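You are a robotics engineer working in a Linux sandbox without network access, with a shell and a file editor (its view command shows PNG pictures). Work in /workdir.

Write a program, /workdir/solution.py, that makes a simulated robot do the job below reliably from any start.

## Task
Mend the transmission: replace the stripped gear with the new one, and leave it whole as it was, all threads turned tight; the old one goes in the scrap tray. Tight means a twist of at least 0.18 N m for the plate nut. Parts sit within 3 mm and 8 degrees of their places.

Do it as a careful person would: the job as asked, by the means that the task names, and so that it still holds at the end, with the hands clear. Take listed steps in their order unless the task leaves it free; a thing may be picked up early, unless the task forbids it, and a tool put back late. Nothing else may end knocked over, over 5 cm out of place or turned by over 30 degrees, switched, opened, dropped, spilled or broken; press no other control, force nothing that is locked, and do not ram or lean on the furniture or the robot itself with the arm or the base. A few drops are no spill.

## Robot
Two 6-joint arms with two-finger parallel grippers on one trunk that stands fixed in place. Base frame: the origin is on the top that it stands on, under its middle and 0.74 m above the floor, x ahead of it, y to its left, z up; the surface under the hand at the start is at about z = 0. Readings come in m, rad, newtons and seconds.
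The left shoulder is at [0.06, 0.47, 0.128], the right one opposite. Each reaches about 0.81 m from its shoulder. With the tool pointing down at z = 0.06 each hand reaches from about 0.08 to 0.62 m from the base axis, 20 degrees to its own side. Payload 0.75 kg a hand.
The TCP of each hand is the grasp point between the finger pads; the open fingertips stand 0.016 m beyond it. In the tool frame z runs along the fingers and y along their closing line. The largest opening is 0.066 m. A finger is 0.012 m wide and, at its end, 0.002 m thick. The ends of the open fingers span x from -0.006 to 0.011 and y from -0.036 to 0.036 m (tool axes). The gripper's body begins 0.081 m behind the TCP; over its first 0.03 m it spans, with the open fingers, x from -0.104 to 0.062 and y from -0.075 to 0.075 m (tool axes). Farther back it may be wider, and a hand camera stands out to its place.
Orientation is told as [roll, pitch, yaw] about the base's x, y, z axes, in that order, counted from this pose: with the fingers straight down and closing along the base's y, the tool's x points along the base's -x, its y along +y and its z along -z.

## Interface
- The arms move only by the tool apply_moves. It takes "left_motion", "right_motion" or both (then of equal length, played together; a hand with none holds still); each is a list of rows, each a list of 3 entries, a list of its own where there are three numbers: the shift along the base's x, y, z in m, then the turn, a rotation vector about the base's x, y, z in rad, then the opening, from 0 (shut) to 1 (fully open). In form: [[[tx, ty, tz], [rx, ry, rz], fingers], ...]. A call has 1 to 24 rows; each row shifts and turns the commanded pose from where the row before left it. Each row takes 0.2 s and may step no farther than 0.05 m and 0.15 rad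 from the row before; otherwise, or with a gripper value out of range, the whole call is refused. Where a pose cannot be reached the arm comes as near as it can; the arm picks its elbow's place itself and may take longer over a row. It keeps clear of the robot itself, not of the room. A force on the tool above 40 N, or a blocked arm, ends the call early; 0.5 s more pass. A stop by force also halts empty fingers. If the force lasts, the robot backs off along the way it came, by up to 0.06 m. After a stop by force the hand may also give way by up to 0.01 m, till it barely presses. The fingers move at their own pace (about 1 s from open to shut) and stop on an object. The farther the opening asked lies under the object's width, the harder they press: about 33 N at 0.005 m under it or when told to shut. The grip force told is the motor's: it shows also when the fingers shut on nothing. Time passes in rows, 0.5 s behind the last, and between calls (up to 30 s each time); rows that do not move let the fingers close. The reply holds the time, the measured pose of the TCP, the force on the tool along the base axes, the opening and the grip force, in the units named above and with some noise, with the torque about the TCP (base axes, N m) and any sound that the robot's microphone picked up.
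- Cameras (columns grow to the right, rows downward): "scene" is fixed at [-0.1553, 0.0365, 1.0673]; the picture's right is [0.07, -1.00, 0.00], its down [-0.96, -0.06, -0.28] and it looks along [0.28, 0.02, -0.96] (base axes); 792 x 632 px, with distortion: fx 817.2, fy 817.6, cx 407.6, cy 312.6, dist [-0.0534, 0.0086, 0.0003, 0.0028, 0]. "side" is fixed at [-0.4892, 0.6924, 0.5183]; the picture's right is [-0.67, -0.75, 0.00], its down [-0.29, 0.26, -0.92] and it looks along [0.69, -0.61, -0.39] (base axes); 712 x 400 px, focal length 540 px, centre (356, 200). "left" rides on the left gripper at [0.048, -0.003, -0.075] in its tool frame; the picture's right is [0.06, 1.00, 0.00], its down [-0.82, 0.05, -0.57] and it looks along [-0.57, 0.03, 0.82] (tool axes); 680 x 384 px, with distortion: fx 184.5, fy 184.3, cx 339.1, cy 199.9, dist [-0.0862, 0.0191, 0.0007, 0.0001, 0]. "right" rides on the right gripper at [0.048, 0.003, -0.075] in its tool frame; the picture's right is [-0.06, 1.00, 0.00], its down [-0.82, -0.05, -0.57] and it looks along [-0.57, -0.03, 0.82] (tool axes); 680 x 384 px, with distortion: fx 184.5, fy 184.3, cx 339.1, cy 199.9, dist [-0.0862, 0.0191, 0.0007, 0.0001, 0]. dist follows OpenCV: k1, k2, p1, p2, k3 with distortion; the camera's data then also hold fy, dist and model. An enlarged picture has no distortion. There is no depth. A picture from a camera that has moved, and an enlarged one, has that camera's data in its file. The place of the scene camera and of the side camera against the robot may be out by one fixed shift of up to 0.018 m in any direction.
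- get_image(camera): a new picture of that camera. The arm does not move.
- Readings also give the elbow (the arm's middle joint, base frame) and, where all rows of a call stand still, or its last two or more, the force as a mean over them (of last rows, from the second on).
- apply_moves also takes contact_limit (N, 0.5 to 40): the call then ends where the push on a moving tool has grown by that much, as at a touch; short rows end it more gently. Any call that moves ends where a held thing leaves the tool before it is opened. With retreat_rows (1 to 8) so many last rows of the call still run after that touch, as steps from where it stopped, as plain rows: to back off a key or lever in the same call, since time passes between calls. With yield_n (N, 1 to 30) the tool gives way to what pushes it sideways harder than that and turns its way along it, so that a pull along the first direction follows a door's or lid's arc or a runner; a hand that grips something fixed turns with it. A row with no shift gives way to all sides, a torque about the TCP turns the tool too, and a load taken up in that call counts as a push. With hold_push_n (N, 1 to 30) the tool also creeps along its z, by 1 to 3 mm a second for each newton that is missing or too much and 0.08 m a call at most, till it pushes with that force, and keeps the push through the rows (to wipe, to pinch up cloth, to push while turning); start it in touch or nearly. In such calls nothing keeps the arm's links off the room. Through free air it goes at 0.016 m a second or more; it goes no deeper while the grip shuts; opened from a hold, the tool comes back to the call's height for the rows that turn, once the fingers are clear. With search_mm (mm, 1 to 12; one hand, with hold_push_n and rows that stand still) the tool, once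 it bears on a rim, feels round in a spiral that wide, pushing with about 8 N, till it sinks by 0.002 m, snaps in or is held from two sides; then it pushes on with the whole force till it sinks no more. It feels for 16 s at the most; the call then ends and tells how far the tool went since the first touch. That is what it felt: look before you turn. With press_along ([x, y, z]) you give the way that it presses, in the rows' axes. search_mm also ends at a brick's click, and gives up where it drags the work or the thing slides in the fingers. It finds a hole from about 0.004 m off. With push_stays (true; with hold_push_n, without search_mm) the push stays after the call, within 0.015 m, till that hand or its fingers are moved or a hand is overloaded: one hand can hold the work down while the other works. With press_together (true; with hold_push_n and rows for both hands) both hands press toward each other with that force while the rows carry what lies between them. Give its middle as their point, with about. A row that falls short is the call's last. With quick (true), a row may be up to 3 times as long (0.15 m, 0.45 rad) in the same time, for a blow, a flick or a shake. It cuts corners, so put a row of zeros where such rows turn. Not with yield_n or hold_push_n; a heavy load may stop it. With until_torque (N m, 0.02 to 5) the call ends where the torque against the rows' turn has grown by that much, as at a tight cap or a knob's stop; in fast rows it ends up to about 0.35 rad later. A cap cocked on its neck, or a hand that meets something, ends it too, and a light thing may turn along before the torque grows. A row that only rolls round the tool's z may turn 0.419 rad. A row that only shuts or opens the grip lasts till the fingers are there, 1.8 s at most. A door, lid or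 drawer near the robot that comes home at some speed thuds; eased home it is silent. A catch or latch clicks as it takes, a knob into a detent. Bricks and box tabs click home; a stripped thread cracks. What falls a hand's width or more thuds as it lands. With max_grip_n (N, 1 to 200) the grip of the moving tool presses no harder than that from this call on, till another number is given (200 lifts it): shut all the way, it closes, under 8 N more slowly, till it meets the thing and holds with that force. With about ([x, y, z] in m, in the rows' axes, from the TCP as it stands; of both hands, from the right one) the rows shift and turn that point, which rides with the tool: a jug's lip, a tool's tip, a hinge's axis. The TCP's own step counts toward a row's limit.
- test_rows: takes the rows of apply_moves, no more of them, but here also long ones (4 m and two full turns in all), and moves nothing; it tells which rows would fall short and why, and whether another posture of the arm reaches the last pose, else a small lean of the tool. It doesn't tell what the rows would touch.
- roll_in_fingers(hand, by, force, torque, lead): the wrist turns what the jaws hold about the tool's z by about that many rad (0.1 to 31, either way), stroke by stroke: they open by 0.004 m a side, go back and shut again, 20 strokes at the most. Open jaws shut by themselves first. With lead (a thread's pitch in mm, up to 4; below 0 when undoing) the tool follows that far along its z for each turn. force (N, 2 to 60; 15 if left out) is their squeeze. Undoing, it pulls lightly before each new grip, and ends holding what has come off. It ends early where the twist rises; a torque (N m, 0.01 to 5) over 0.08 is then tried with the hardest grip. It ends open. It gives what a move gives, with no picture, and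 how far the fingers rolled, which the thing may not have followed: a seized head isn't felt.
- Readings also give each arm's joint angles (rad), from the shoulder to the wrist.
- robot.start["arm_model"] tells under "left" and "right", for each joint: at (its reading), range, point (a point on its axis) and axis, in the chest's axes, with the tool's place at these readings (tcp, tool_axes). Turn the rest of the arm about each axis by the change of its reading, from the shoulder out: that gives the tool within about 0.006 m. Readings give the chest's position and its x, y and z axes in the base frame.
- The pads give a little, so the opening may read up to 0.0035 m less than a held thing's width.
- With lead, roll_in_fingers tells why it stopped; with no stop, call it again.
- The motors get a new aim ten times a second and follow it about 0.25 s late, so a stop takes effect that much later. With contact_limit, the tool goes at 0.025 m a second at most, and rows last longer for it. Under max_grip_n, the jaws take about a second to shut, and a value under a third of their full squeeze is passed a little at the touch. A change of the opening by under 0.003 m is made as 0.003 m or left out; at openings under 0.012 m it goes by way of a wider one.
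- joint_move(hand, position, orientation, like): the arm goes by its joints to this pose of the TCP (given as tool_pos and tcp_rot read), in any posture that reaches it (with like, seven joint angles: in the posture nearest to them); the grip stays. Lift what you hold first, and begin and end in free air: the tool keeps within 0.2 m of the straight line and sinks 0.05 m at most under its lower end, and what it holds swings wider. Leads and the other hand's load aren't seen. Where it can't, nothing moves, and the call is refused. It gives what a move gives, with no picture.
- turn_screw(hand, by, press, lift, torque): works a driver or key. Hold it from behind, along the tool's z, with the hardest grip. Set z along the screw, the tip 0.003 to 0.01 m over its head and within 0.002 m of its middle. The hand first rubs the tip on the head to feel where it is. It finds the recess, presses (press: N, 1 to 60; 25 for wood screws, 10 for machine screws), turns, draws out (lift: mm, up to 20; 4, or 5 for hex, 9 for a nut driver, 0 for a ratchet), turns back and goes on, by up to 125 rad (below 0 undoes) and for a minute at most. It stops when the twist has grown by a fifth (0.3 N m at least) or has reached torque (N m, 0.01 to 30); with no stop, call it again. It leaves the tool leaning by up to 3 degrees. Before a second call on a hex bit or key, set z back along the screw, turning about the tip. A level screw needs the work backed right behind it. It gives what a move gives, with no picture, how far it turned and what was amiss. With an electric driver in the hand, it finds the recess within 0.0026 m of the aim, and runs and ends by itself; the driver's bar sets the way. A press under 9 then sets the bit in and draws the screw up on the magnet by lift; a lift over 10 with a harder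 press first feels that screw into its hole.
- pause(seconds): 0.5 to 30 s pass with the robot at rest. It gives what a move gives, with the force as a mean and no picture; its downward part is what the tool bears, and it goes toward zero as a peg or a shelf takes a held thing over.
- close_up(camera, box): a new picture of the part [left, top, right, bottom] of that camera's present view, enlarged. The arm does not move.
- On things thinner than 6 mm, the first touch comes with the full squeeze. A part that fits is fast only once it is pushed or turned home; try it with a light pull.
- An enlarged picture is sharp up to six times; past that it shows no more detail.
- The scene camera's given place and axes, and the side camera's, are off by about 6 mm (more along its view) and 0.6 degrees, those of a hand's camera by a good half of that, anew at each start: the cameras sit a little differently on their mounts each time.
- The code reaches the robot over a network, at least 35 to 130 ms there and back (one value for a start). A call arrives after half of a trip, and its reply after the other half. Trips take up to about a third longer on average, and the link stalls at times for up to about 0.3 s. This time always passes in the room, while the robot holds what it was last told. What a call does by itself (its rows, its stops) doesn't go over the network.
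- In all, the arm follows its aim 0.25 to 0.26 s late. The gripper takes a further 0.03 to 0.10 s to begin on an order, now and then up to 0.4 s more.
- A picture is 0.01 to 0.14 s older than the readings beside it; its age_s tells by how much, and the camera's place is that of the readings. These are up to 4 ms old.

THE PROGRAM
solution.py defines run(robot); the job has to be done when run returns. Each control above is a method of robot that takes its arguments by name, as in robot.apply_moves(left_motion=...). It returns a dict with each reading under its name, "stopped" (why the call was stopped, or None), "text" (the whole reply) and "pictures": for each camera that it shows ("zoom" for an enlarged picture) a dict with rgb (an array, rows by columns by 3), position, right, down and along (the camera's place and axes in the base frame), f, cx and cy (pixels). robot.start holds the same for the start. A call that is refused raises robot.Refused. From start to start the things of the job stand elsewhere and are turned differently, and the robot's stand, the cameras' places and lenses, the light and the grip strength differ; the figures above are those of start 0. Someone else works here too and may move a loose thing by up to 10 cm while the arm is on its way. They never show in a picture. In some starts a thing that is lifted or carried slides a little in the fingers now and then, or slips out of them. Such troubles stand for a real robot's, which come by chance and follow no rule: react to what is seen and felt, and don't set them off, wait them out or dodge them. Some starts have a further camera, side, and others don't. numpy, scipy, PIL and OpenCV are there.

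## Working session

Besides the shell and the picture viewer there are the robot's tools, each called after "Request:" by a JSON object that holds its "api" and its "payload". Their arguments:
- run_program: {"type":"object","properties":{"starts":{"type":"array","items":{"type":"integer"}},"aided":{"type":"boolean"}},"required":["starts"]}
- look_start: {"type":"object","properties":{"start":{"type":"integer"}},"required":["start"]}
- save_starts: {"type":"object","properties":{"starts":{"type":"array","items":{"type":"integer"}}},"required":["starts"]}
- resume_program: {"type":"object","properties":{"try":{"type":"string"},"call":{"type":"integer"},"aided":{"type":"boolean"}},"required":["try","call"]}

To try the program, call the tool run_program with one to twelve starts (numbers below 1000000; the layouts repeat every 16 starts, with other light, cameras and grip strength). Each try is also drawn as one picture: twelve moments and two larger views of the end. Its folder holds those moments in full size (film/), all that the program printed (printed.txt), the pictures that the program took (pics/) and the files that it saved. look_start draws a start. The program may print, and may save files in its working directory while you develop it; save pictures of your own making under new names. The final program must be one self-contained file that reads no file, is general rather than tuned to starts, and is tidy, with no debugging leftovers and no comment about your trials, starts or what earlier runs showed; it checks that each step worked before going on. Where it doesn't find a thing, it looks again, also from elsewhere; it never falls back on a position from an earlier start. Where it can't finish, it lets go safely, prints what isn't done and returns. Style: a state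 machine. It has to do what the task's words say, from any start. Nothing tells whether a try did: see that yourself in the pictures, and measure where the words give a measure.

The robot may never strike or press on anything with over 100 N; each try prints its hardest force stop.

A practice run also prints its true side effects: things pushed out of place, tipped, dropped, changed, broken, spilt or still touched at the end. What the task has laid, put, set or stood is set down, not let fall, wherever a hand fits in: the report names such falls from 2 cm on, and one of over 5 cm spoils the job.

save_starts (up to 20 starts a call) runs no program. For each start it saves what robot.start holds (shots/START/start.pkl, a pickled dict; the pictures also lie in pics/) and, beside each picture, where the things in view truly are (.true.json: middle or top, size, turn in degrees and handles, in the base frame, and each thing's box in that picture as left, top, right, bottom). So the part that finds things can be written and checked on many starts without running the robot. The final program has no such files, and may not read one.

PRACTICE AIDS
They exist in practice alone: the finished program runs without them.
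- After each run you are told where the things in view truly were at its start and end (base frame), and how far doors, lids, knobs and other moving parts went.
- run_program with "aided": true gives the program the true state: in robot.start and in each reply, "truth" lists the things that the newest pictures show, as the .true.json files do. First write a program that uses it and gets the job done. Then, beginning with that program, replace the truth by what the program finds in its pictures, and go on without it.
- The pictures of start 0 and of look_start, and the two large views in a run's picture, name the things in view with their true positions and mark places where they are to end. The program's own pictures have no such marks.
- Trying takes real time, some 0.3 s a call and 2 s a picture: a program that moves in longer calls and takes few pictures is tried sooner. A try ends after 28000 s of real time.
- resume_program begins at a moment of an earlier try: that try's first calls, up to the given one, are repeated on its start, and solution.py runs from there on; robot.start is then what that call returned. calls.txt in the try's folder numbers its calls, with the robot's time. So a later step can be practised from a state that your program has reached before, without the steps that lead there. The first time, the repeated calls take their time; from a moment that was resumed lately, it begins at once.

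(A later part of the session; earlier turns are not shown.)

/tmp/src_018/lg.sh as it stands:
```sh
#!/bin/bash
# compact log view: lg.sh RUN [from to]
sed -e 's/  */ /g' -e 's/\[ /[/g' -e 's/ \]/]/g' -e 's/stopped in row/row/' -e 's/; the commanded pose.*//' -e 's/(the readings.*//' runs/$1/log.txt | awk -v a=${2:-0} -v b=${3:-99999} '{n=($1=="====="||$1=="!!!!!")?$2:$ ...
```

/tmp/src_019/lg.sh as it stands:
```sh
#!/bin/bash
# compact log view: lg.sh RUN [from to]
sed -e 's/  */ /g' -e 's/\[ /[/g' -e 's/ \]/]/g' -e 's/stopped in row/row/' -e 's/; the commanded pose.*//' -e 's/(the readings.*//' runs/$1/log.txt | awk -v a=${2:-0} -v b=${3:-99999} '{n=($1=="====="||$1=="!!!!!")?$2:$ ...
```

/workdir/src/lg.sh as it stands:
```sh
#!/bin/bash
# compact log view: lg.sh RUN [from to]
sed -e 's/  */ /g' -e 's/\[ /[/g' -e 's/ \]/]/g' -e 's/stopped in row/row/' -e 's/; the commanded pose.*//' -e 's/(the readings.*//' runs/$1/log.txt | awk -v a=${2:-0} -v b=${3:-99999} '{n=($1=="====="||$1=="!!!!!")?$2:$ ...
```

```bash
cd /workdir; cp -r src /tmp/src_020; python3 src/stats.py 020; for s in 20 21 31 40; do for n in $(grep '!!!!!' runs/020_start$s/log.txt | grep -v "where it lay" | cut -d' ' -f2); do echo "--- $s"; src/lg.sh 020_start$s $((n-2)) $((n+6)) 190 | grep -v "rise<\|choose"; done; done
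```

```text
020_start17 peak 28 settles 138 fit(j/b):  | tight 9:0.37 11:0.40 | proud -0.4 -1.2 -0.6 0.2 0.2 0.2 -0.1 -0.0 -0.6
      520 pick_up the spacer is not where it lay
020_start18 peak 27 settles 119 fit(j/b):  | tight 9:0.38 11:0.40 | proud -0.2 -0.9 -0.4 0.4 0.5 -0.1 -0.6 0.3 -0.2
      521 pick_up the spacer is not where it lay
020_start20 peak 22 settles 117 fit(j/b):  | tight 9:0.39 11:0.37 | proud -0.2 -0.4 -1.0 0.4 1.0 -0.2 -0.1 0.3 -0.2
      415 fit  row 5 (left hand): the held thing left the to
      492 pick_up  row 4 (right hand): the held thing left 
020_start21 peak 30 settles 73 fit(j/b):  | tight 9:0.38 11:0.40 | proud -0.2 -0.3 -0.6 0.6 -0.1 -0.3 -0.6 0.3 -0.3
      551 check_grasp the left nut slipped out
020_start25 peak 28 settles 114 fit(j/b): ker:1/1 | tight 9:0.37 11:0.44 | proud -0.4 -0.1 -0.6 0.4 0.2 0.0 -0.1 0.3 -0.4
020_start26 peak 26 settles 97 fit(j/b): ple:1/1 | tight 9:0.38 11:0.37 | proud -0.1 -0.3 -0.3 0.2 0.1 -1.0 -0.3 0.2 -0.4
020_start27 peak 28 settles 98 fit(j/b): ker:1/1 | tight 9:0.37 11:0.41 | proud -0.2 -0.6 -0.4 0.4 0.2 -0.2 0.1 0.5 0.0
020_start31 peak 27 settles 106 fit(j/b):  | tight 9:0.38 11:0.36 | proud -0.2 -0.4 -0.4 0.6 0.4 -0.3 -0.0 0.6 0.4
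      544 fit  row 5 (right hand): the held thing left the 
      568 fit the plate sits badly in the fingers
      706 pick_up the right nut is not where it lay
020_start40 peak 24 settles 128 fit(j/b): let:1/1 | tight 9:0.37 11:0.36 | proud -0.0 -0.0 -0.6 0.5 -0.4 -0.4 -1.5 -0.1 -0.2
      374 lift_off  row 1 (right hand): the held thing left
020_start44 peak 28 settles 125 fit(j/b): ker:1/1 | tight 9:0.36 11:0.37 | proud 0.0 -0.2 -0.7 0.3 -0.1 -0.1 -0.3 0.6 -0.0
      456 pick_up the pinion is not where it lay
--- 20
413 l pick_up t544 [73.4 307.3 42.1] [0.1 -0.4 -88.9] load [73.4 307.6 24.5] [-0.1 0.3 22.2] lag [0.5 -5.9 7.1] F [0.3, -1.3, -5.4] Mz -0.01 w 0.0515 33.2 
===== 413 check_grasp new gear
414 sight_held new gear True share 1.00 n 209 strain 0.5 fits 1 1.4s grasp [0.4 -0. 17.4] [0.2 -0.2 111.9] change [-0.1 -0.5 0.7 -0. -0.1 0.2]
===== 414 fit new gear
!!!!! 415 fit the left arm was stopped: row 5 (left hand): the held thing left the tool
===== 415 recover new gear
===== 417 find new gear
418 l travel<search<find t550 [72.2 306.7 228.1] [0.2 0.2 -90.1] lag [0.5 -2.2 5.3] F [0.2, 2.3, -2.4] Mz 0.01 w 0.0595 1.7 
420 sight_lying new gear True share 1.00 n 258 strain 0.0 fits 1 2.1s moved [-0.1 0. -0.1] [0.02 0.01 0.] at [60. 305.8 0.] 25.8 off [0. 0.4 0.]
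===== 420 pick_up new gear
421 l travel<pick_up t551 [60. 305.8 191.1] [0.2 0.4 -90.2] lag [-1.3 -0.8 0.7] F [0.4, -3.1, 2.0] Mz 0.01 w 0.0659 0.1 
--- 20
490 r settle<pick_up t624 [-21.1 -260. 17.7] [0. -0.1 89.9] lag [-2.4 2.8 0.2] F [-0.3, 0.5, 2.9] Mz -0.01 w 0.0598 0.0 
491 r set_fingers<shut_on<pick_up t626 [-20.7 -259.9 17.6] [-0.1 -0.2 89.8] lag [-4.6 5.6 3.9] F [0.2, 0.3, 0.4] Mz -0.01 w 0.0435 32.5 
492 r pick_up t628 [-21.5 -259. 44.6] [0.2 -0.4 89.9] load [-21.6 -258.7 27.] [0.3 -0.2 90.2] lag [-4.4 7.4 6.3] F [-1.0, -0.1, -1.0] Mz 0.03 w 0.0 23.7 ['row 4 (right hand): the held thing 
!!!!! 492 pick_up the right arm was stopped: row 4 (right hand): the held thing left the tool
===== 492 recover output gear
===== 494 find output gear
495 r travel<search<find t632 [-21.5 -258.6 229.5] [-0. 0.3 90.] lag [-1.3 0.6 8.6] F [0.0, -0.3, -2.8] Mz 0.0 w 0.0579 1.7 
497 sight_lying output gear True share 0.95 n 223 strain 0.1 fits 1 1.1s moved [-0. 0. 0.1] [-0. -0.01 -0.01] at [-19.3 -258.4 0.] 89.6 off [0.3 0.3 0.]
===== 497 pick_up output gear
498 r travel<pick_up t633 [-19.9 -259.3 191.1] [-0.1 -0. 89.9] lag [2.1 2.2 0.4] F [-0.8, 0.3, 1.6] Mz -0.01 w 0.06 0.2 
--- 21
549 l settle<pick_up t710 [105.2 298.3 23.4] [0.1 0. -89.9] lag [0.3 -1.2 2.4] F [0.0, -0.8, 3.7] Mz 0.0 w 0.0384 0.1 
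550 l set_fingers<shut_on<pick_up t712 [105.3 298.2 23.5] [0.2 0. -90.] lag [1.3 -4.4 5.5] F [0.7, -0.8, 0.5] Mz -0.04 w 0.0226 32.3 
551 l pick_up t714 [106.3 297. 50.] [0.4 -0.2 -89.5] load [106.5 296.9 26.6] [0.3 -0. -142.4] lag [1.2 -5.4 7.9] F [1.1, -1.2, -4.1] Mz 0.06 w 0.0233 0.3 
===== 551 check_grasp left nut
!!!!! 551 check_grasp the left nut slipped out
===== 551 recover left nut
===== 552 find left nut
553 l travel<search<find t717 [106.5 296.9 230.2] [0. -0.1 -90.] lag [0.4 -1.5 7.1] F [-0.2, 1.8, -3.5] Mz 0.02 w 0.0658 0.2 ['heard: thud']
555 sight_lying left nut True share 0.97 n 77 strain 0.3 fits 1 1.0s moved [0.1 0.1 0.1] [-0.01 0.01 -0.01] at [106.9 297.8 0.] -141.4 off [0.4 -0.1 0.]
===== 555 pick_up left nut
556 l travel<pick_up t718 [105.9 298.3 190.1] [-0. 0.3 -89.9] lag [0.9 -0.7 2.9] F [1.3, -2.9, 2.3] Mz 0.0 w 0.0388 0.0 
557 l pick_up t720 [106.5 296.8 77.7] [-0.1 -0.2 -90.1] lag [0.5 -0.4 2.4] F [0.8, -0.3, 2.1] Mz -0.03 w 0.0388 0.0 
--- 31
542 r pick_up t695 [66.2 -221.6 43.9] [0. -0.1 89.6] load [66.2 -221.5 25.5] [0.1 0. -0.2] lag [-2.7 9.1 7.] F [0.4, -0.2, -5.9] Mz 0.02 w 0.0436 33.1 
===== 542 check_grasp plate
543 sight_held plate True share 0.92 n 202 strain 0.2 fits 1 1.2s grasp [0.3 0.1 18.6] [0. 0.1 -89.7] change [0.1 0.1 0. -0.1 -0.4 -0.1]
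===== 543 fit plate
!!!!! 544 fit the right arm was stopped: row 5 (right hand): the held thing left the tool
===== 544 recover plate
===== 546 find plate
547 r travel<search<find t701 [65.9 -223.8 227.9] [-0.1 -0. 90.2] lag [1. 1.5 10.2] F [-0.7, 0.3, -2.9] Mz -0.02 w 0.058 2.0 
549 sight_lying plate True share 0.93 n 264 strain 0.9 fits 1 1.2s moved [-0.1 0.1 0.5] [-0.04 -0.08 -0.] at [62.6 -222.4 0.] -1.3 off [0.1 0.3 0.]
===== 549 pick_up plate
550 r travel<pick_up t702 [62.1 -221.6 189.] [0. 0.3 88.9] lag [-1.2 1.6 1.6] F [0.2, 0.8, 2.9] Mz 0.04 w 0.0599 0.0 
--- 31
566 r travel<fit t722 [141.3 64.8 190.7] [-0.5 -3.7 90.7] load [141.4 65. 172.9] [4.1 -0.5 0.8] lag [0. 0.2 11.2] F [-1.3, -10.8, -5.8] Mz 0.0 w 0.0436 33.4 
567 r fit t723 [137.4 65. 175.3] [-0.1 0.4 91.2] load [137.4 63.9 157.6] [-0.1 -0. 1.3] lag [-0.6 0.7 10.2] F [-2.2, -11.5, -6.6] Mz -0.01 w 0.0436 33.2 
568 sight_held plate True share 0.96 n 161 strain 17.1 fits 1 0.4s grasp [1. -0. 22.6] [-0.1 -0.1 -90.1] change [-0.5 -0.1 -0.2 0.1 -0.1 -4.9]
568 sight_fixed plate False share 0.00 n 0 strain 0.0 fits 9 1.8s moved [0. 0. 0.] [0. 0. 0.]
!!!!! 568 fit the plate sits badly in the fingers
===== 568 recover plate
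===== 569 park plate
570 r travel<park t728 [139.6 -223.6 191.1] [-0.1 -0.2 89.8] load [139.7 -224.5 168.5] [0.1 -0.2 -0.3] lag [0.8 -0.4 3.1] F [1.7, 4.0, -1.3] Mz -0.01 w 0.0436 33.2 
571 r travel<park t729 [65.8 -220. 190.7] [0.3 -0.5 89.7] load [65.7 -220.8 168.1] [0.3 0.2 -0.4] lag [-2.1 5.6 1.5] F [1.2, -1.2, -0.9] Mz 0.03 w 0.0436 32.9 
572 r set_down<park t731 [65.6 -221.6 55.5] [-0.1 0.4 90.5] load [65.7 -222.7 32.9] [-0.5 -0.2 0.4] lag [-1.8 2.7 -0.4] F [0.5, -0.2, 0.0] Mz 0.03 w 0.0436 33.2 
573 sight_held plate True share 0.92 n 205 strain 0.2 fits 1 0.9s grasp [0.9 0. 22.8] [-0.3 0.1 -90.] change [-0.2 0.2 0.1 -0.1 0.1 -0.2]
574 r set_down<park t732 [64.5 -220.4 32.3] [0.2 -0. 89.9] load [64.4 -221.4 9.4] [-0.3 0.2 -0.1] lag [-0.6 2.2 0.2] F [-0.3, 0.7, 0.9] Mz -0.01 w 0.0436 32.9 
--- 40
372 r lift_off t512 [145.7 76.3 114.2] [0.2 -0.1 -57.5] load [146.2 75.6 90.3] [0. 0.1 92.5] lag [-3.1 2.5 13.4] F [-1.0, -7.6, -3.9] Mz 0.02 w 0.052 32.8 
373 r lift_off t513 [145.7 76.3 123.5] [0.2 0. -57.3] load [146.2 75.7 99.6] [-0. -0.1 92.6] lag [-2.7 2.1 10.] F [-2.3, -11.6, -2.7] Mz 0.01 w 0.0483 0.0 
374 r lift_off t514 [145.9 76.2 125.1] [0.1 -0.4 -57.3] load [146.4 75.4 101.2] [-0.1 0.4 92.7] lag [-2.9 1.9 17.6] F [-0.2, 2.6, 0.7] Mz -0.01 w 0.0143 33.0 ['row 1 (right hand): the held t
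!!!!! 374 lift_off the right arm was stopped: row 1 (right hand): the held thing left the tool
===== 374 recover old gear
375 r set_fingers<recover t516 [145.8 76.2 125.1] [0.1 -0.4 -57.3] lag [-2.7 1.3 14.2] F [0.0, 0.1, 0.3] Mz 0.02 w 0.0245 0.1 
===== 377 find old gear
378 r travel<find t519 [146.1 76.3 190.8] [5.1 6.2 -57.1] lag [0.1 0.8 7.9] F [-1.8, -11.1, -4.2] Mz -0.04 w 0.066 0.0 
379 sight_fixed True share 0.83 n 254 strain 0.5 fits 1 0.0s moved [0.3 -0.4 -0.1] [0.05 -0.12 0.]
380 foot_on_rig old gear True share 0.74 n 164 strain 0.1 fits 13 1.3s proud -0.5 [0.2 -0. 92.6]
===== 380 grip_on_rig old gear
```

```bash
cd /workdir; ls; ls src; cat mk.sh; wc -l src/*.py; cat src/f_job.py
```

```text
__pycache__
mk.sh
pics
runs
shots
solution.py
src
start0
a_vision.py
b_arm.py
c_models.py
d_hand.py
dev.py
e_bench.py
ed.py
exp2.py
exp3.py
exp4.py
exp5.py
exp6.py
exp_base.py
f_job.py
fit1.py
fit2.py
fit3.py
fit4.py
fit5.py
fit6.py
fit7.py
kin0.py
kin1.py
kin2.py
lg.sh
look.py
off.py
off2.py
old
plot.py
replay.py
run.py
run12.py
run5a.py
run5b.py
run6a.py
sheet.py
show.py
stats.py
vis0.py
#!/bin/bash
# mk.sh [extra...]: dev build; mk.sh final: the plain program
cd /workdir; P="src/a_vision.py src/b_arm.py src/c_models.py src/d_hand.py src/e_bench.py src/f_job.py"
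if [ "$1" = final ]; then cat $P > solution.py; else cat $P src/dev.py "$@" > solution.py; fi
python3 -m py_compile solution.py && wc -l solution.py
   350 src/a_vision.py
   286 src/b_arm.py
   205 src/c_models.py
   157 src/d_hand.py
   123 src/dev.py
   112 src/e_bench.py
     5 src/ed.py
   104 src/exp2.py
    50 src/exp3.py
    70 src/exp4.py
    89 src/exp5.py
    47 src/exp6.py
    36 src/exp_base.py
   510 src/f_job.py
    25 src/fit1.py
    58 src/fit2.py
    52 src/fit3.py
    70 src/fit4.py
    50 src/fit5.py
    41 src/fit6.py
    20 src/fit7.py
    33 src/kin0.py
    35 src/kin1.py
    16 src/kin2.py
    14 src/look.py
    93 src/off.py
     4 src/off2.py
    23 src/plot.py
    30 src/replay.py
     1 src/run.py
    15 src/run12.py
    11 src/run5a.py
    17 src/run5b.py
    25 src/run6a.py
    17 src/sheet.py
    20 src/show.py
    22 src/stats.py
    89 src/vis0.py
  2925 total


# --------------------------------------------------------------------------- the job

DISMANTLING = ("left nut", "right nut", "keeper", "pulley", "plate", "spacer", "output gear", "pinion")
ASSEMBLY = ("new gear", "pinion", "output gear", "spacer", "plate", "left nut", "right nut", "pulley", "keeper")
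CARRY = 0.19             # the height of the grasp point at which fingers and load clear the transmission
PITCH, THREAD = 0.001, 0.0064
TIGHT = 0.35             # N m as read: the twist that is asked for, the wrist's friction and a margin
PATIENCE = 14            # troubles before the job is given up
DITHER = [(0, 0, 0), (0, 0, 0), (1, 0, 0), (-1, 0, 0), (0, 1, 0), (0, -1, 0), (0, 0, 4), (0, 0, -4)]


class Job:
    """The state machine. Each state is a method that returns the next one."""

    def __init__(self, robot):
        self.robot = robot
        self.hands = {side: Hand(robot, side) for side in ("left", "right")}
        self.bench = Bench(self.hands.values())
        self.hand, self.part, self.troubles = self.hands["left"], None, 0
        self.stage, self.failed, self.mending = None, None, False

    def run(self, state):
        while state:
            if state in (self.wake, self.find_rig, self.calibrate, self.take_stock, self.choose):
                self.stage = state = state if self.troubles <= PATIENCE else self.give_up
            try:
                state = state()
            except (Trouble, self.robot.Refused) as trouble:
                print(f"{state.__name__}: {trouble}")
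                self.troubles, self.failed = self.troubles + 1, state
                state = self.recover if self.troubles <= PATIENCE + 4 else self.give_up

    # ----- getting about

    def aloft(self, xy, facing):
        """The pose at carrying height; where the arm would be stretched, it leans outward or is turned."""
        hand = self.hand
        away = np.r_[xy[:2] - hand.points[0, :2], 0]
        for turn, lean in product((0, 0.2, 0.5, 1), np.arange(0, 11, 2) * DEG):
            pose = tool([*xy[:2], CARRY], facing + turn * wrap(hand.facing - facing))
            pose[:3, :3] = rot(lean * np.cross(away, EZ) / np.linalg.norm(away)) @ pose[:3, :3]
            if hand.reaches(pose):
                break
        return pose

    def rise(self):
        pose = self.hand.pose
        if pose[2, 3] < CARRY - 0.012:
            self.hand.move(self.aloft(pose[:3, 3], heading(pose)), 0.02)
        if self.hand.adrift:
            self.hand.resync()

    def travel(self, goal):
        """Goes to the carrying height over a pose, by a way that keeps off the trunk."""
        hand, there = self.hand, goal[:3, 3]
        self.rise()
        hub = np.array([0.14, hand.outward * 0.22])
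        if np.hypot(*(there - hand.pose[:3, 3])[:2]) > 0.06 and np.hypot(*(hand.pose[:2, 3] - hub)) > 0.03:
            hand.move(self.aloft(hub, hand.facing))
        hand.move(goal if there[2] > CARRY else self.aloft(there, heading(goal)))

    def stand_by(self):
        self.travel(tool([0.12, self.hand.outward * 0.3, 0.24], self.hand.facing))

    def use(self, side):
        if self.hand.side != side:
            self.stand_by()
            self.hand = self.hands[side]

    # ----- looking

    def look(self):
        """Corrects the arm's pose, and the grasp, by a picture of the transmission."""
        hand, bench = self.hand, self.bench
        corners = np.vstack([oblong(-0.04, 0.04, -0.105, 0.105, 0.066), oblong(-0.022, 0.022, -0.1, 0.1, 0.13)])
        view = hand.picture(apply(bench.rig.pose, corners), 12)
        view.held = bool(hand.part) and hand.sight_held(view)
        view.rig = hand.sight_fixed(hand.mask_load(view), rig_model(bench.fitted), bench.rig.pose) is not None
        return view

    def foot_on_rig(self, part):
        """How high the part's foot is on its shaft or stud; None if it is not there."""
        hand, bench = self.hand, self.bench
        others = [other for other in bench.fitted if other is not part]
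        view = hand.picture(apply(bench.seat(part), part.hull(0.012)))
        best = None
        for foot in np.arange(part.foot, part.clear + 0.001, 0.004):
            def outside(eye):
                edges = part.edges(eye)
                on_rig = inv(bench.rig.pose) @ seat
                edges = moved(on_rig, edges[np.hypot(*edges[:, :2].T) > 0.009])
                return moved(inv(on_rig), unhidden_on_rig(edges, apply(on_rig, eye), others))
            seat = bench.seat(part, foot)
            seat = upright(seat[:3, 3], yaw_of(polish(view, outside, seat, 0.002, 15 * DEG * bool(part.swing))))
            fit = Fit(view, outside, inv(view.pose) @ seat, spread([0.7, 0.7, 3], [0.4, 0.4, 2.5]),
                      reaches=(9, 6, 4, 3, 2, 2))
            if fit.share > 0.6 and fit.count > 15 and (best is None or fit.merit > best.merit):
                best = fit
                if fit.share > 0.75:
                    break
        return best and (view.pose @ best.pose)[2, 3]

    def search(self, thing):
        """Looks for a thing all over this hand's side of the bench; tells whether it is there."""
        hand, bench = self.hand, self.bench
        known = [part.pose[:3, 3] for part in bench.parts.values() if part.place in ("table", "tray")]
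        centres = [np.array([x, hand.outward * y, 0]) for x, y in ((0.08, 0.25), (0.15, 0.1), (0.2, 0.25), (0.22, 0))]
        if thing.pose is not None and hand.reaches(tool(thing.pose[:3, 3] + 0.23 * EZ, hand.facing)):
            centres.insert(0, thing.pose[:3, 3])
        for centre in centres:
            self.travel(tool(centre + 0.23 * EZ, hand.facing))
            view = hand.bench_picture(centre + oblong(-0.2, 0.2, -0.13, 0.13, 0))
            bench.note_bare(view)
            turns = thing.turns(0 if thing.pose is None else yaw_of(thing.pose))
            guesses = sweep(view, thing.face, centre, 0.17, max(0.001, thing.half[0] / 20), turns, 8)
            guesses = [pose for pose in guesses if all(np.linalg.norm(pose[:3, 3] - p) > 0.015 for p in known)]
            for guess in guesses[:4]:
                if view.shows(view.pixel(guess[:3, 3])):
                    found = hand.sight_lying(thing, guess, 0.008)
                    if found is not None:
                        thing.pose = found
                        return True
        return False

    # ----- states: the survey

    def wake(self):
        for hand in self.hands.values():
            hand.resync()
            hand.move(tool([0.12, hand.outward * 0.3, 0.26], hand.facing))
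            hand.calibrated = hand.calibrate_camera()
        return self.find_rig

    def find_rig(self):
        self.use("left")
        hand, rig = self.hand, self.bench.rig
        for x, y in ((0.15, 0.1), (0.2, 0.2), (0.22, 0.0)):
            hand.move(tool([x, y, 0.25], hand.facing))
            view = hand.picture(oblong(x - 0.2, x + 0.2, y - 0.15, y + 0.1, PLATE_TOP))
            for guess in sweep(view, rig.face, np.array([x, y, 0]), 0.13, 0.002, rig.turns(0), 3):
                fit = search_fit(view, rig.edges, inv(view.pose) @ guess, spread([3, 3, 3], [4, 4, 8]), 0.72, 6)
                found = hand.sight_fixed(view, rig.edges, guess, spread([0, 0, 10], [50, 50, 0]), 0, guess=fit.pose)
                if found is not None:
                    rig.pose = upright([*found[:2, 3], 0], yaw_of(found))
                    return self.calibrate
        raise Trouble("the transmission is not to be seen")

    def calibrate(self):
        """Each arm looks at the transmission from several sides to learn its own errors."""
        rig = self.bench.rig
        for side, hand in self.hands.items():
            self.use(side)
            seen = 0
            for x, y, z, turn in ((0, 0.09, 0.23, 0), (0.025, 0.07, 0.21, 60), (0, 0.08, 0.2, -25), (0, 0.04, 0.19, 0)):
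                hand.move(tool(apply(rig.pose, [x, hand.outward * y, z]), hand.facing + hand.outward * turn * DEG))
                hand.calibrated = hand.calibrated or hand.calibrate_camera()
                seen += self.look().rig
            if seen < 3:
                raise Trouble(f"the {side} camera does not make out the transmission")
            if side == "left":
                anchor = inv(upright([*hand.base[:2, 3], 0], yaw_of(hand.base)))
                rig.pose, hand.base = anchor @ rig.pose, anchor @ hand.base
            hand.blind = apply(rig.pose, oblong(-0.037, 0.037, -0.105, 0.105, 0.064))
        return self.take_stock

    def take_stock(self):
        """Finds the tray and the new gear, and a place for each part that has to come off."""
        bench = self.bench
        old, new = bench.parts["old gear"], bench.parts["new gear"]
        for thing, part, sides in ((bench.tray, old, ("right", "left")), (new, new, ("left", "right"))):
            for side in sides:
                self.use(side)
                if self.search(thing):
                    part.side, part.heading = side, (-90 if side == "left" else -60) * DEG
                    break
            else:
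                raise Trouble(f"the {thing.name} is not to be seen")
        new.place = "table"
        for part in sorted(bench.fitted, key=lambda part: -part.radius - part.half[1]):
            if part is not old:
                part.spot = bench.spot_on_table(self.hands[part.side], part)
        return self.choose

    # ----- states: what comes next

    def left_to_do(self):
        parts = self.bench.parts
        scrap = [parts["old gear"]] if parts["old gear"].place != "tray" else []
        if self.mending:
            return scrap + [parts[name] for name in ASSEMBLY if not parts[name].home]
        return [parts[name] for name in DISMANTLING if parts[name].place != "table"] + scrap

    def choose(self):
        self.mending = self.mending or not self.left_to_do()
        if not self.left_to_do():
            return self.inspect
        part = self.part = self.left_to_do()[0]
        self.use(part.side)
        return {"lost": self.find, "table": self.pick_up, "rig": self.grip_on_rig}[part.place]

    def deliver(self):
        return self.scrap if self.part.name == "old gear" else self.fit if self.mending else self.park

    def find(self):
        """Looks for a part that is not where it should be: near where it was last, then farther off."""
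        part, bench = self.part, self.bench
        self.hand.opening = FULL_OPENING
        if np.hypot(*(part.pose - bench.seat(part))[:2, 3]) < 0.04:
            self.travel(tool(bench.seat(part)[:3, 3], bench.heading(part)))
            self.look()
            if self.foot_on_rig(part):
                part.place, part.home = "rig", False
                return self.choose
        if not self.search(part):
            raise Trouble(f"the {part.name} is not to be seen")
        part.place = "table"
        return self.choose

    # ----- states: taking a part

    def shut_on(self, part, pose):
        hand = self.hand
        hand.set_fingers(0)
        if not hand.grips(part):
            part.place, part.pose = "lost", upright([*pose[:2, 3], 0], yaw_of(pose))
            raise Trouble(f"the fingers read {hand['width']:.4f} m on the {part.name}")
        hand.part, hand.grasp, part.place = part, inv(hand.pose) @ pose, "hand"
        hand.grasp[1, 3] = 0

    def grip_on_rig(self):
        hand, part, bench = self.hand, self.part, self.bench
        facing, seat = bench.heading(part), bench.seat(part)
        hand.opening = wide_enough(part)
        self.travel(tool(seat[:3, 3], facing))
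        self.look()
        if not part.home:
            seat = bench.seat(part, self.foot_on_rig(part))
        hand.move(grip_pose(part, seat, facing, 0.014), 0.01)
        self.look()
        hand.move(grip_pose(part, seat, facing, 0.005), 0.004)
        hand.settle(grip_pose(part, seat, facing))
        self.shut_on(part, seat)
        part.home = False
        if part.swing:
            return self.tighten if self.mending and not part.jammed else self.unscrew
        return self.lift_off

    def next_stroke(self, facing, foot):
        """Lets go of the nut, turns the hand back and takes it again."""
        hand, part = self.hand, self.part
        seat = self.bench.seat(part, foot)
        grip = grip_pose(part, seat, yaw_of(self.bench.rig.pose) + facing)
        self.let_go("rig")
        hand.move(grip)
        hand.settle(grip, 0.001, 0.002, 2 * DEG)
        self.shut_on(part, seat)

    def unscrew(self):
        hand, part = self.hand, self.part
        for _ in range(16):
            stroke = (part.swing[1] + yaw_of(self.bench.rig.pose) - heading(hand.pose)) % (2 * np.pi)
            foot = hand.load[2, 3] + PITCH * stroke / (2 * np.pi)
            if not hand.twist(stroke, -4):
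                raise Trouble(f"the {part.name} does not turn")
            if foot > part.foot + 0.7 * THREAD and hand.lifts():
                return self.lift_off
            self.next_stroke(part.swing[0], min(foot, part.foot + THREAD))
        raise Trouble(f"the {part.name} does not come off")

    def lift_off(self):
        """Draws the part straight up until it is clear of its shaft or stud."""
        hand, part = self.hand, self.part
        start, pull = hand.pose, 0
        top = start[2, 3] + part.clear + 0.007 - hand.load[2, 3]
        while hand.pose[2, 3] < top - 0.003:
            before = hand.pose[2, 3]
            hand.move(shifted(start, (min(before + 0.011, top + 0.002) - start[2, 3]) * EZ), 0.004, False, -pull)
            pull = pull + 4 if hand.pose[2, 3] < before + 0.002 else 0
            if pull > 20:
                raise Trouble(f"the {part.name} is stuck")
        return self.check_grasp

    def pick_up(self):
        hand, part = self.hand, self.part
        hand.opening = wide_enough(part)
        facing = self.bench.grip_heading(hand, part)
        self.travel(grip_pose(part, part.pose, facing))
        for above, half in ((0.055, 0.025), (0.02, 0.008)):
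            hand.move(grip_pose(part, part.pose, facing, above), 0.02)
            was, found = part.pose, hand.sight_lying(part, part.pose, half)
            if found is None:
                part.place = "lost"
                raise Trouble(f"the {part.name} is not where it lay")
            part.pose = found
            if np.linalg.norm((found - was)[:3, 3]) > 0.012:
                return self.pick_up
            if part.name == "plate":
                facing = self.bench.grip_heading(hand, part)
        hand.move(grip_pose(part, part.pose, facing, 0.006), 0.004)
        hand.settle(grip_pose(part, part.pose, facing), 0.001, 0.0012, tries=4)
        if hand.miss(grip_pose(part, part.pose, facing))[1] > 0.004:
            raise Trouble(f"something is in the way of the hand at the {part.name}")
        self.shut_on(part, part.pose)
        hand.move(shifted(hand.pose, 0.025 * EZ), 0.007, free=False)
        return self.check_grasp

    def check_grasp(self):
        if not self.hand.grips(self.part):
            raise Trouble(f"the {self.part.name} slipped out")
        self.hand.sight_held()
        return self.deliver()

    # ----- states: laying a part down

    def let_go(self, place):
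        hand, part = self.hand, self.part
        hand.set_fingers(min(hand["width"] + 0.013, FULL_OPENING))
        hand.part, part.place = None, place

    def set_down(self, pose, facing, place):
        hand, part = self.hand, self.part

        def goal(above):
            return hand.aim(shifted(pose, above * EZ), facing)
        hand.move(goal(0.035), 0.025)
        hand.sight_held()
        hand.move(goal(0.011), 0.008)
        hand.settle(goal(0.007), 0.002, 0.002, 1.5 * DEG, 2)
        for above in (0.001, -0.002, -0.005):
            if hand.pushed < TOUCH:
                hand.move(goal(above), 0.002, free=False)
        if abs(hand.load[2, 3] - pose[2, 3]) > 0.007:
            self.bench.blocked.append(part.prism(pose))
            part.spot = None
            raise Trouble(f"the place for the {part.name} is not free")
        part.pose = upright([*hand.load[:2, 3], pose[2, 3]], yaw_of(hand.load))
        self.let_go(place)
        hand.move(shifted(hand.pose, 0.05 * EZ), 0.012)
        found = hand.sight_lying(part, part.pose, 0.012)
        if found is None:
            part.place = "lost"
            raise Trouble(f"the {part.name} does not lie where it was put")
        part.pose = found

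    def park(self):
        hand, part = self.hand, self.part
        part.spot = part.spot or self.bench.spot_on_table(hand, part)
        self.travel(hand.aim(*part.spot))
        self.set_down(*part.spot, "table")
        return self.choose

    def scrap(self):
        hand, part, bench = self.hand, self.part, self.bench
        pose, facing = bench.spot_in_tray(hand, part)
        self.travel(hand.aim(pose, facing))
        for above in (0.15, 0.07):
            hand.move(hand.aim(shifted(pose, above * EZ), facing), 0.025)
            was, found = bench.tray.pose, hand.sight_lying(bench.tray, bench.tray.pose, 0.02)
            if found is not None:
                bench.tray.pose = found
            elif not self.search(bench.tray):
                raise Trouble("the scrap tray is not to be seen")
            if found is None or np.linalg.norm((found - was)[:3, 3]) > 0.015:
                return self.scrap
            pose = found @ inv(was) @ pose
        self.set_down(pose, facing, "tray")
        return self.choose

    # ----- states: putting a part on

    def slide_down(self, goal, bottom):
        """Lowers the held part along its shaft, jiggling it where it catches; tells whether it gets down."""
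        hand = self.hand
        for _ in range(14):
            step = max(hand.load[2, 3] - 0.009, bottom - 0.004)
            hand.move(goal(step), 0.003, free=False)
            foot = hand.load[2, 3]
            if foot < bottom + 0.0015 and (hand.pushed > TOUCH or step < bottom - 0.003):
                return True
            if hand.pushed > TOUCH and foot > step + 0.0035:
                hand.jiggle()
                if hand.load[2, 3] > foot - 0.002:
                    return hand.load[2, 3] < bottom + 0.002
        return False

    def fit(self):
        hand, part, bench = self.hand, self.part, self.bench
        facing, bottom = bench.heading(part), part.foot + THREAD * bool(part.swing)
        offset = np.zeros(6)

        def goal(foot):
            return hand.aim(nudge(bench.seat(part, foot), offset), facing, part.keyed)
        part.jammed = False
        self.travel(goal(part.foot))
        if not self.look().rig:
            # The part hides the transmission, so the arm takes its bearings from beside it.
            hand.move(self.aloft(hand.pose[:3, 3] - 0.045 * bench.rig.pose[:3, 0], heading(hand.pose)))
            self.look()
            self.travel(goal(part.foot))
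        hand.move(goal(part.clear + 0.011), 0.01)
        for x, y, turn in DITHER:
            view = self.look()
            tilt = np.arccos(-hand.grasp[2, 2])
            if not view.held or tilt > 7 * DEG or hand.grasp[2, 3] > TIP + part.height - 0.003:
                raise Trouble(f"the {part.name} sits badly in the fingers")
            offset = np.array([0, 0, turn * DEG * 0.007 / max(part.half[1] / 3, 0.007), x * MM, y * MM, 0])
            if part.entry < hand.load[2, 3] - 0.012:
                hand.settle(goal(part.clear + 0.005), 0.0015, 0.003, 1.5 * DEG, 3)
                hand.move(goal(part.entry + 0.007), 0.003)
                self.look()
            hand.settle(goal(part.entry + 0.0035), 0.0005, 0.0015, 0.5 * DEG)
            if self.slide_down(goal, bottom):
                return self.tighten if part.swing else self.press_home
            if part.swing and not hand.lifts():
                return self.tighten
            hand.move(goal(max(hand.load[2, 3], part.entry) + 0.008), 0.004, free=False)
        raise Trouble(f"the {part.name} does not go on")

    def press_home(self):
        """Lets the part go on its seat; the keeper is first pushed until it snaps in, and tried with a pull."""
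        if self.part.name == "keeper":
            self.hand.press(30)
            if self.hand.lifts():
                raise Trouble("the keeper does not hold")
        self.let_go("rig")
        return self.check_seat

    def tighten(self):
        """Runs the nut down stroke by stroke until it bears, then turns it slowly up to its torque."""
        hand, part = self.hand, self.part
        for _ in range(16):
            foot, wrist = hand.load[2, 3], hand.q[5]
            stroke = (heading(hand.pose) - yaw_of(self.bench.rig.pose) - part.swing[0]) % (2 * np.pi)
            bears = not hand.twist(-stroke, 6, 0.3, until_torque=0.1)
            self.next_stroke(part.swing[1], max(foot - PITCH * abs(hand.q[5] - wrist) / (2 * np.pi), part.foot))
            if bears and hand.torque_up(TIGHT):
                self.let_go("rig")
                return self.check_seat
        part.jammed = True
        raise Trouble(f"the {part.name} does not get tight")

    def check_seat(self):
        hand, part = self.hand, self.part
        hand.move(shifted(hand.pose, (part.height + 0.012) * EZ), 0.01)
        self.look()
        foot = self.foot_on_rig(part)
        if not foot:
            part.place, part.pose = "lost", upright([*self.bench.seat(part)[:2, 3], 0])
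            raise Trouble(f"the {part.name} is not on its seat")
        part.jammed = foot > part.foot + 0.002
        if part.jammed:
            raise Trouble(f"the {part.name} stands {1000 * (foot - part.foot):.1f} mm proud")
        part.home = True
        return self.choose

    # ----- states: the end

    def inspect(self):
        """Makes sure that the stripped gear still lies in the tray, and takes the hands away."""
        tray, old = self.bench.tray, self.bench.parts["old gear"]
        self.use(old.side)
        hand = self.hand
        self.travel(tool(old.pose[:3, 3], old.heading))
        found = hand.sight_lying(tray, tray.pose, 0.02)
        if found is None and self.search(tray):
            found = tray.pose
            self.travel(tool(found[:3, 3], old.heading))
        if found is None or hand.sight_lying(old, shifted(found, TRAY_FLOOR * EZ), 0.04) is None:
            old.place = "lost"
            raise Trouble("the stripped gear is not in the scrap tray")
        self.stand_by()
        print("The transmission is mended and the stripped gear lies in the scrap tray.")

    def recover(self):
        """Gets the hand free after a trouble, and lays down what it still holds."""
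        hand, part = self.hand, self.hand.part
        if part and not hand.grips(part):
            part.place, part.pose = "lost", upright([*hand.load[:2, 3], 0], yaw_of(hand.load))
            hand.part = None
        elif part:
            off = (hand.load - self.bench.seat(part))[:3, 3]
            if np.hypot(*off[:2]) < 0.006 and (off[2] < 0.008 or self.failed in (self.lift_off, self.recover)):
                self.let_go("rig")
        if not hand.part and hand["width"] > 0.003 and hand["finger_force"] > 3:
            hand.set_fingers(hand["width"] + 0.01)
        self.rise()
        hand.doubt()
        if hand.part:
            return self.scrap if part.name == "old gear" else self.park
        return self.stage

    def give_up(self):
        for part in self.left_to_do():
            print(f"Not done: the {part.name} is not {'back on' if self.mending else 'off and put aside'}.")
        if not self.mending:
            print("Not done: the new gear is not in, and the transmission is not put together again.")
        try:
            if self.hand.part:
                self.hand.lower_until_touch()
                self.let_go("lost")
            self.stand_by()
        except (Trouble, self.robot.Refused) as trouble:
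            print(f"The hand is not clear: {trouble}")


def run(robot):
    job = Job(robot)
    job.run(job.wake)
```

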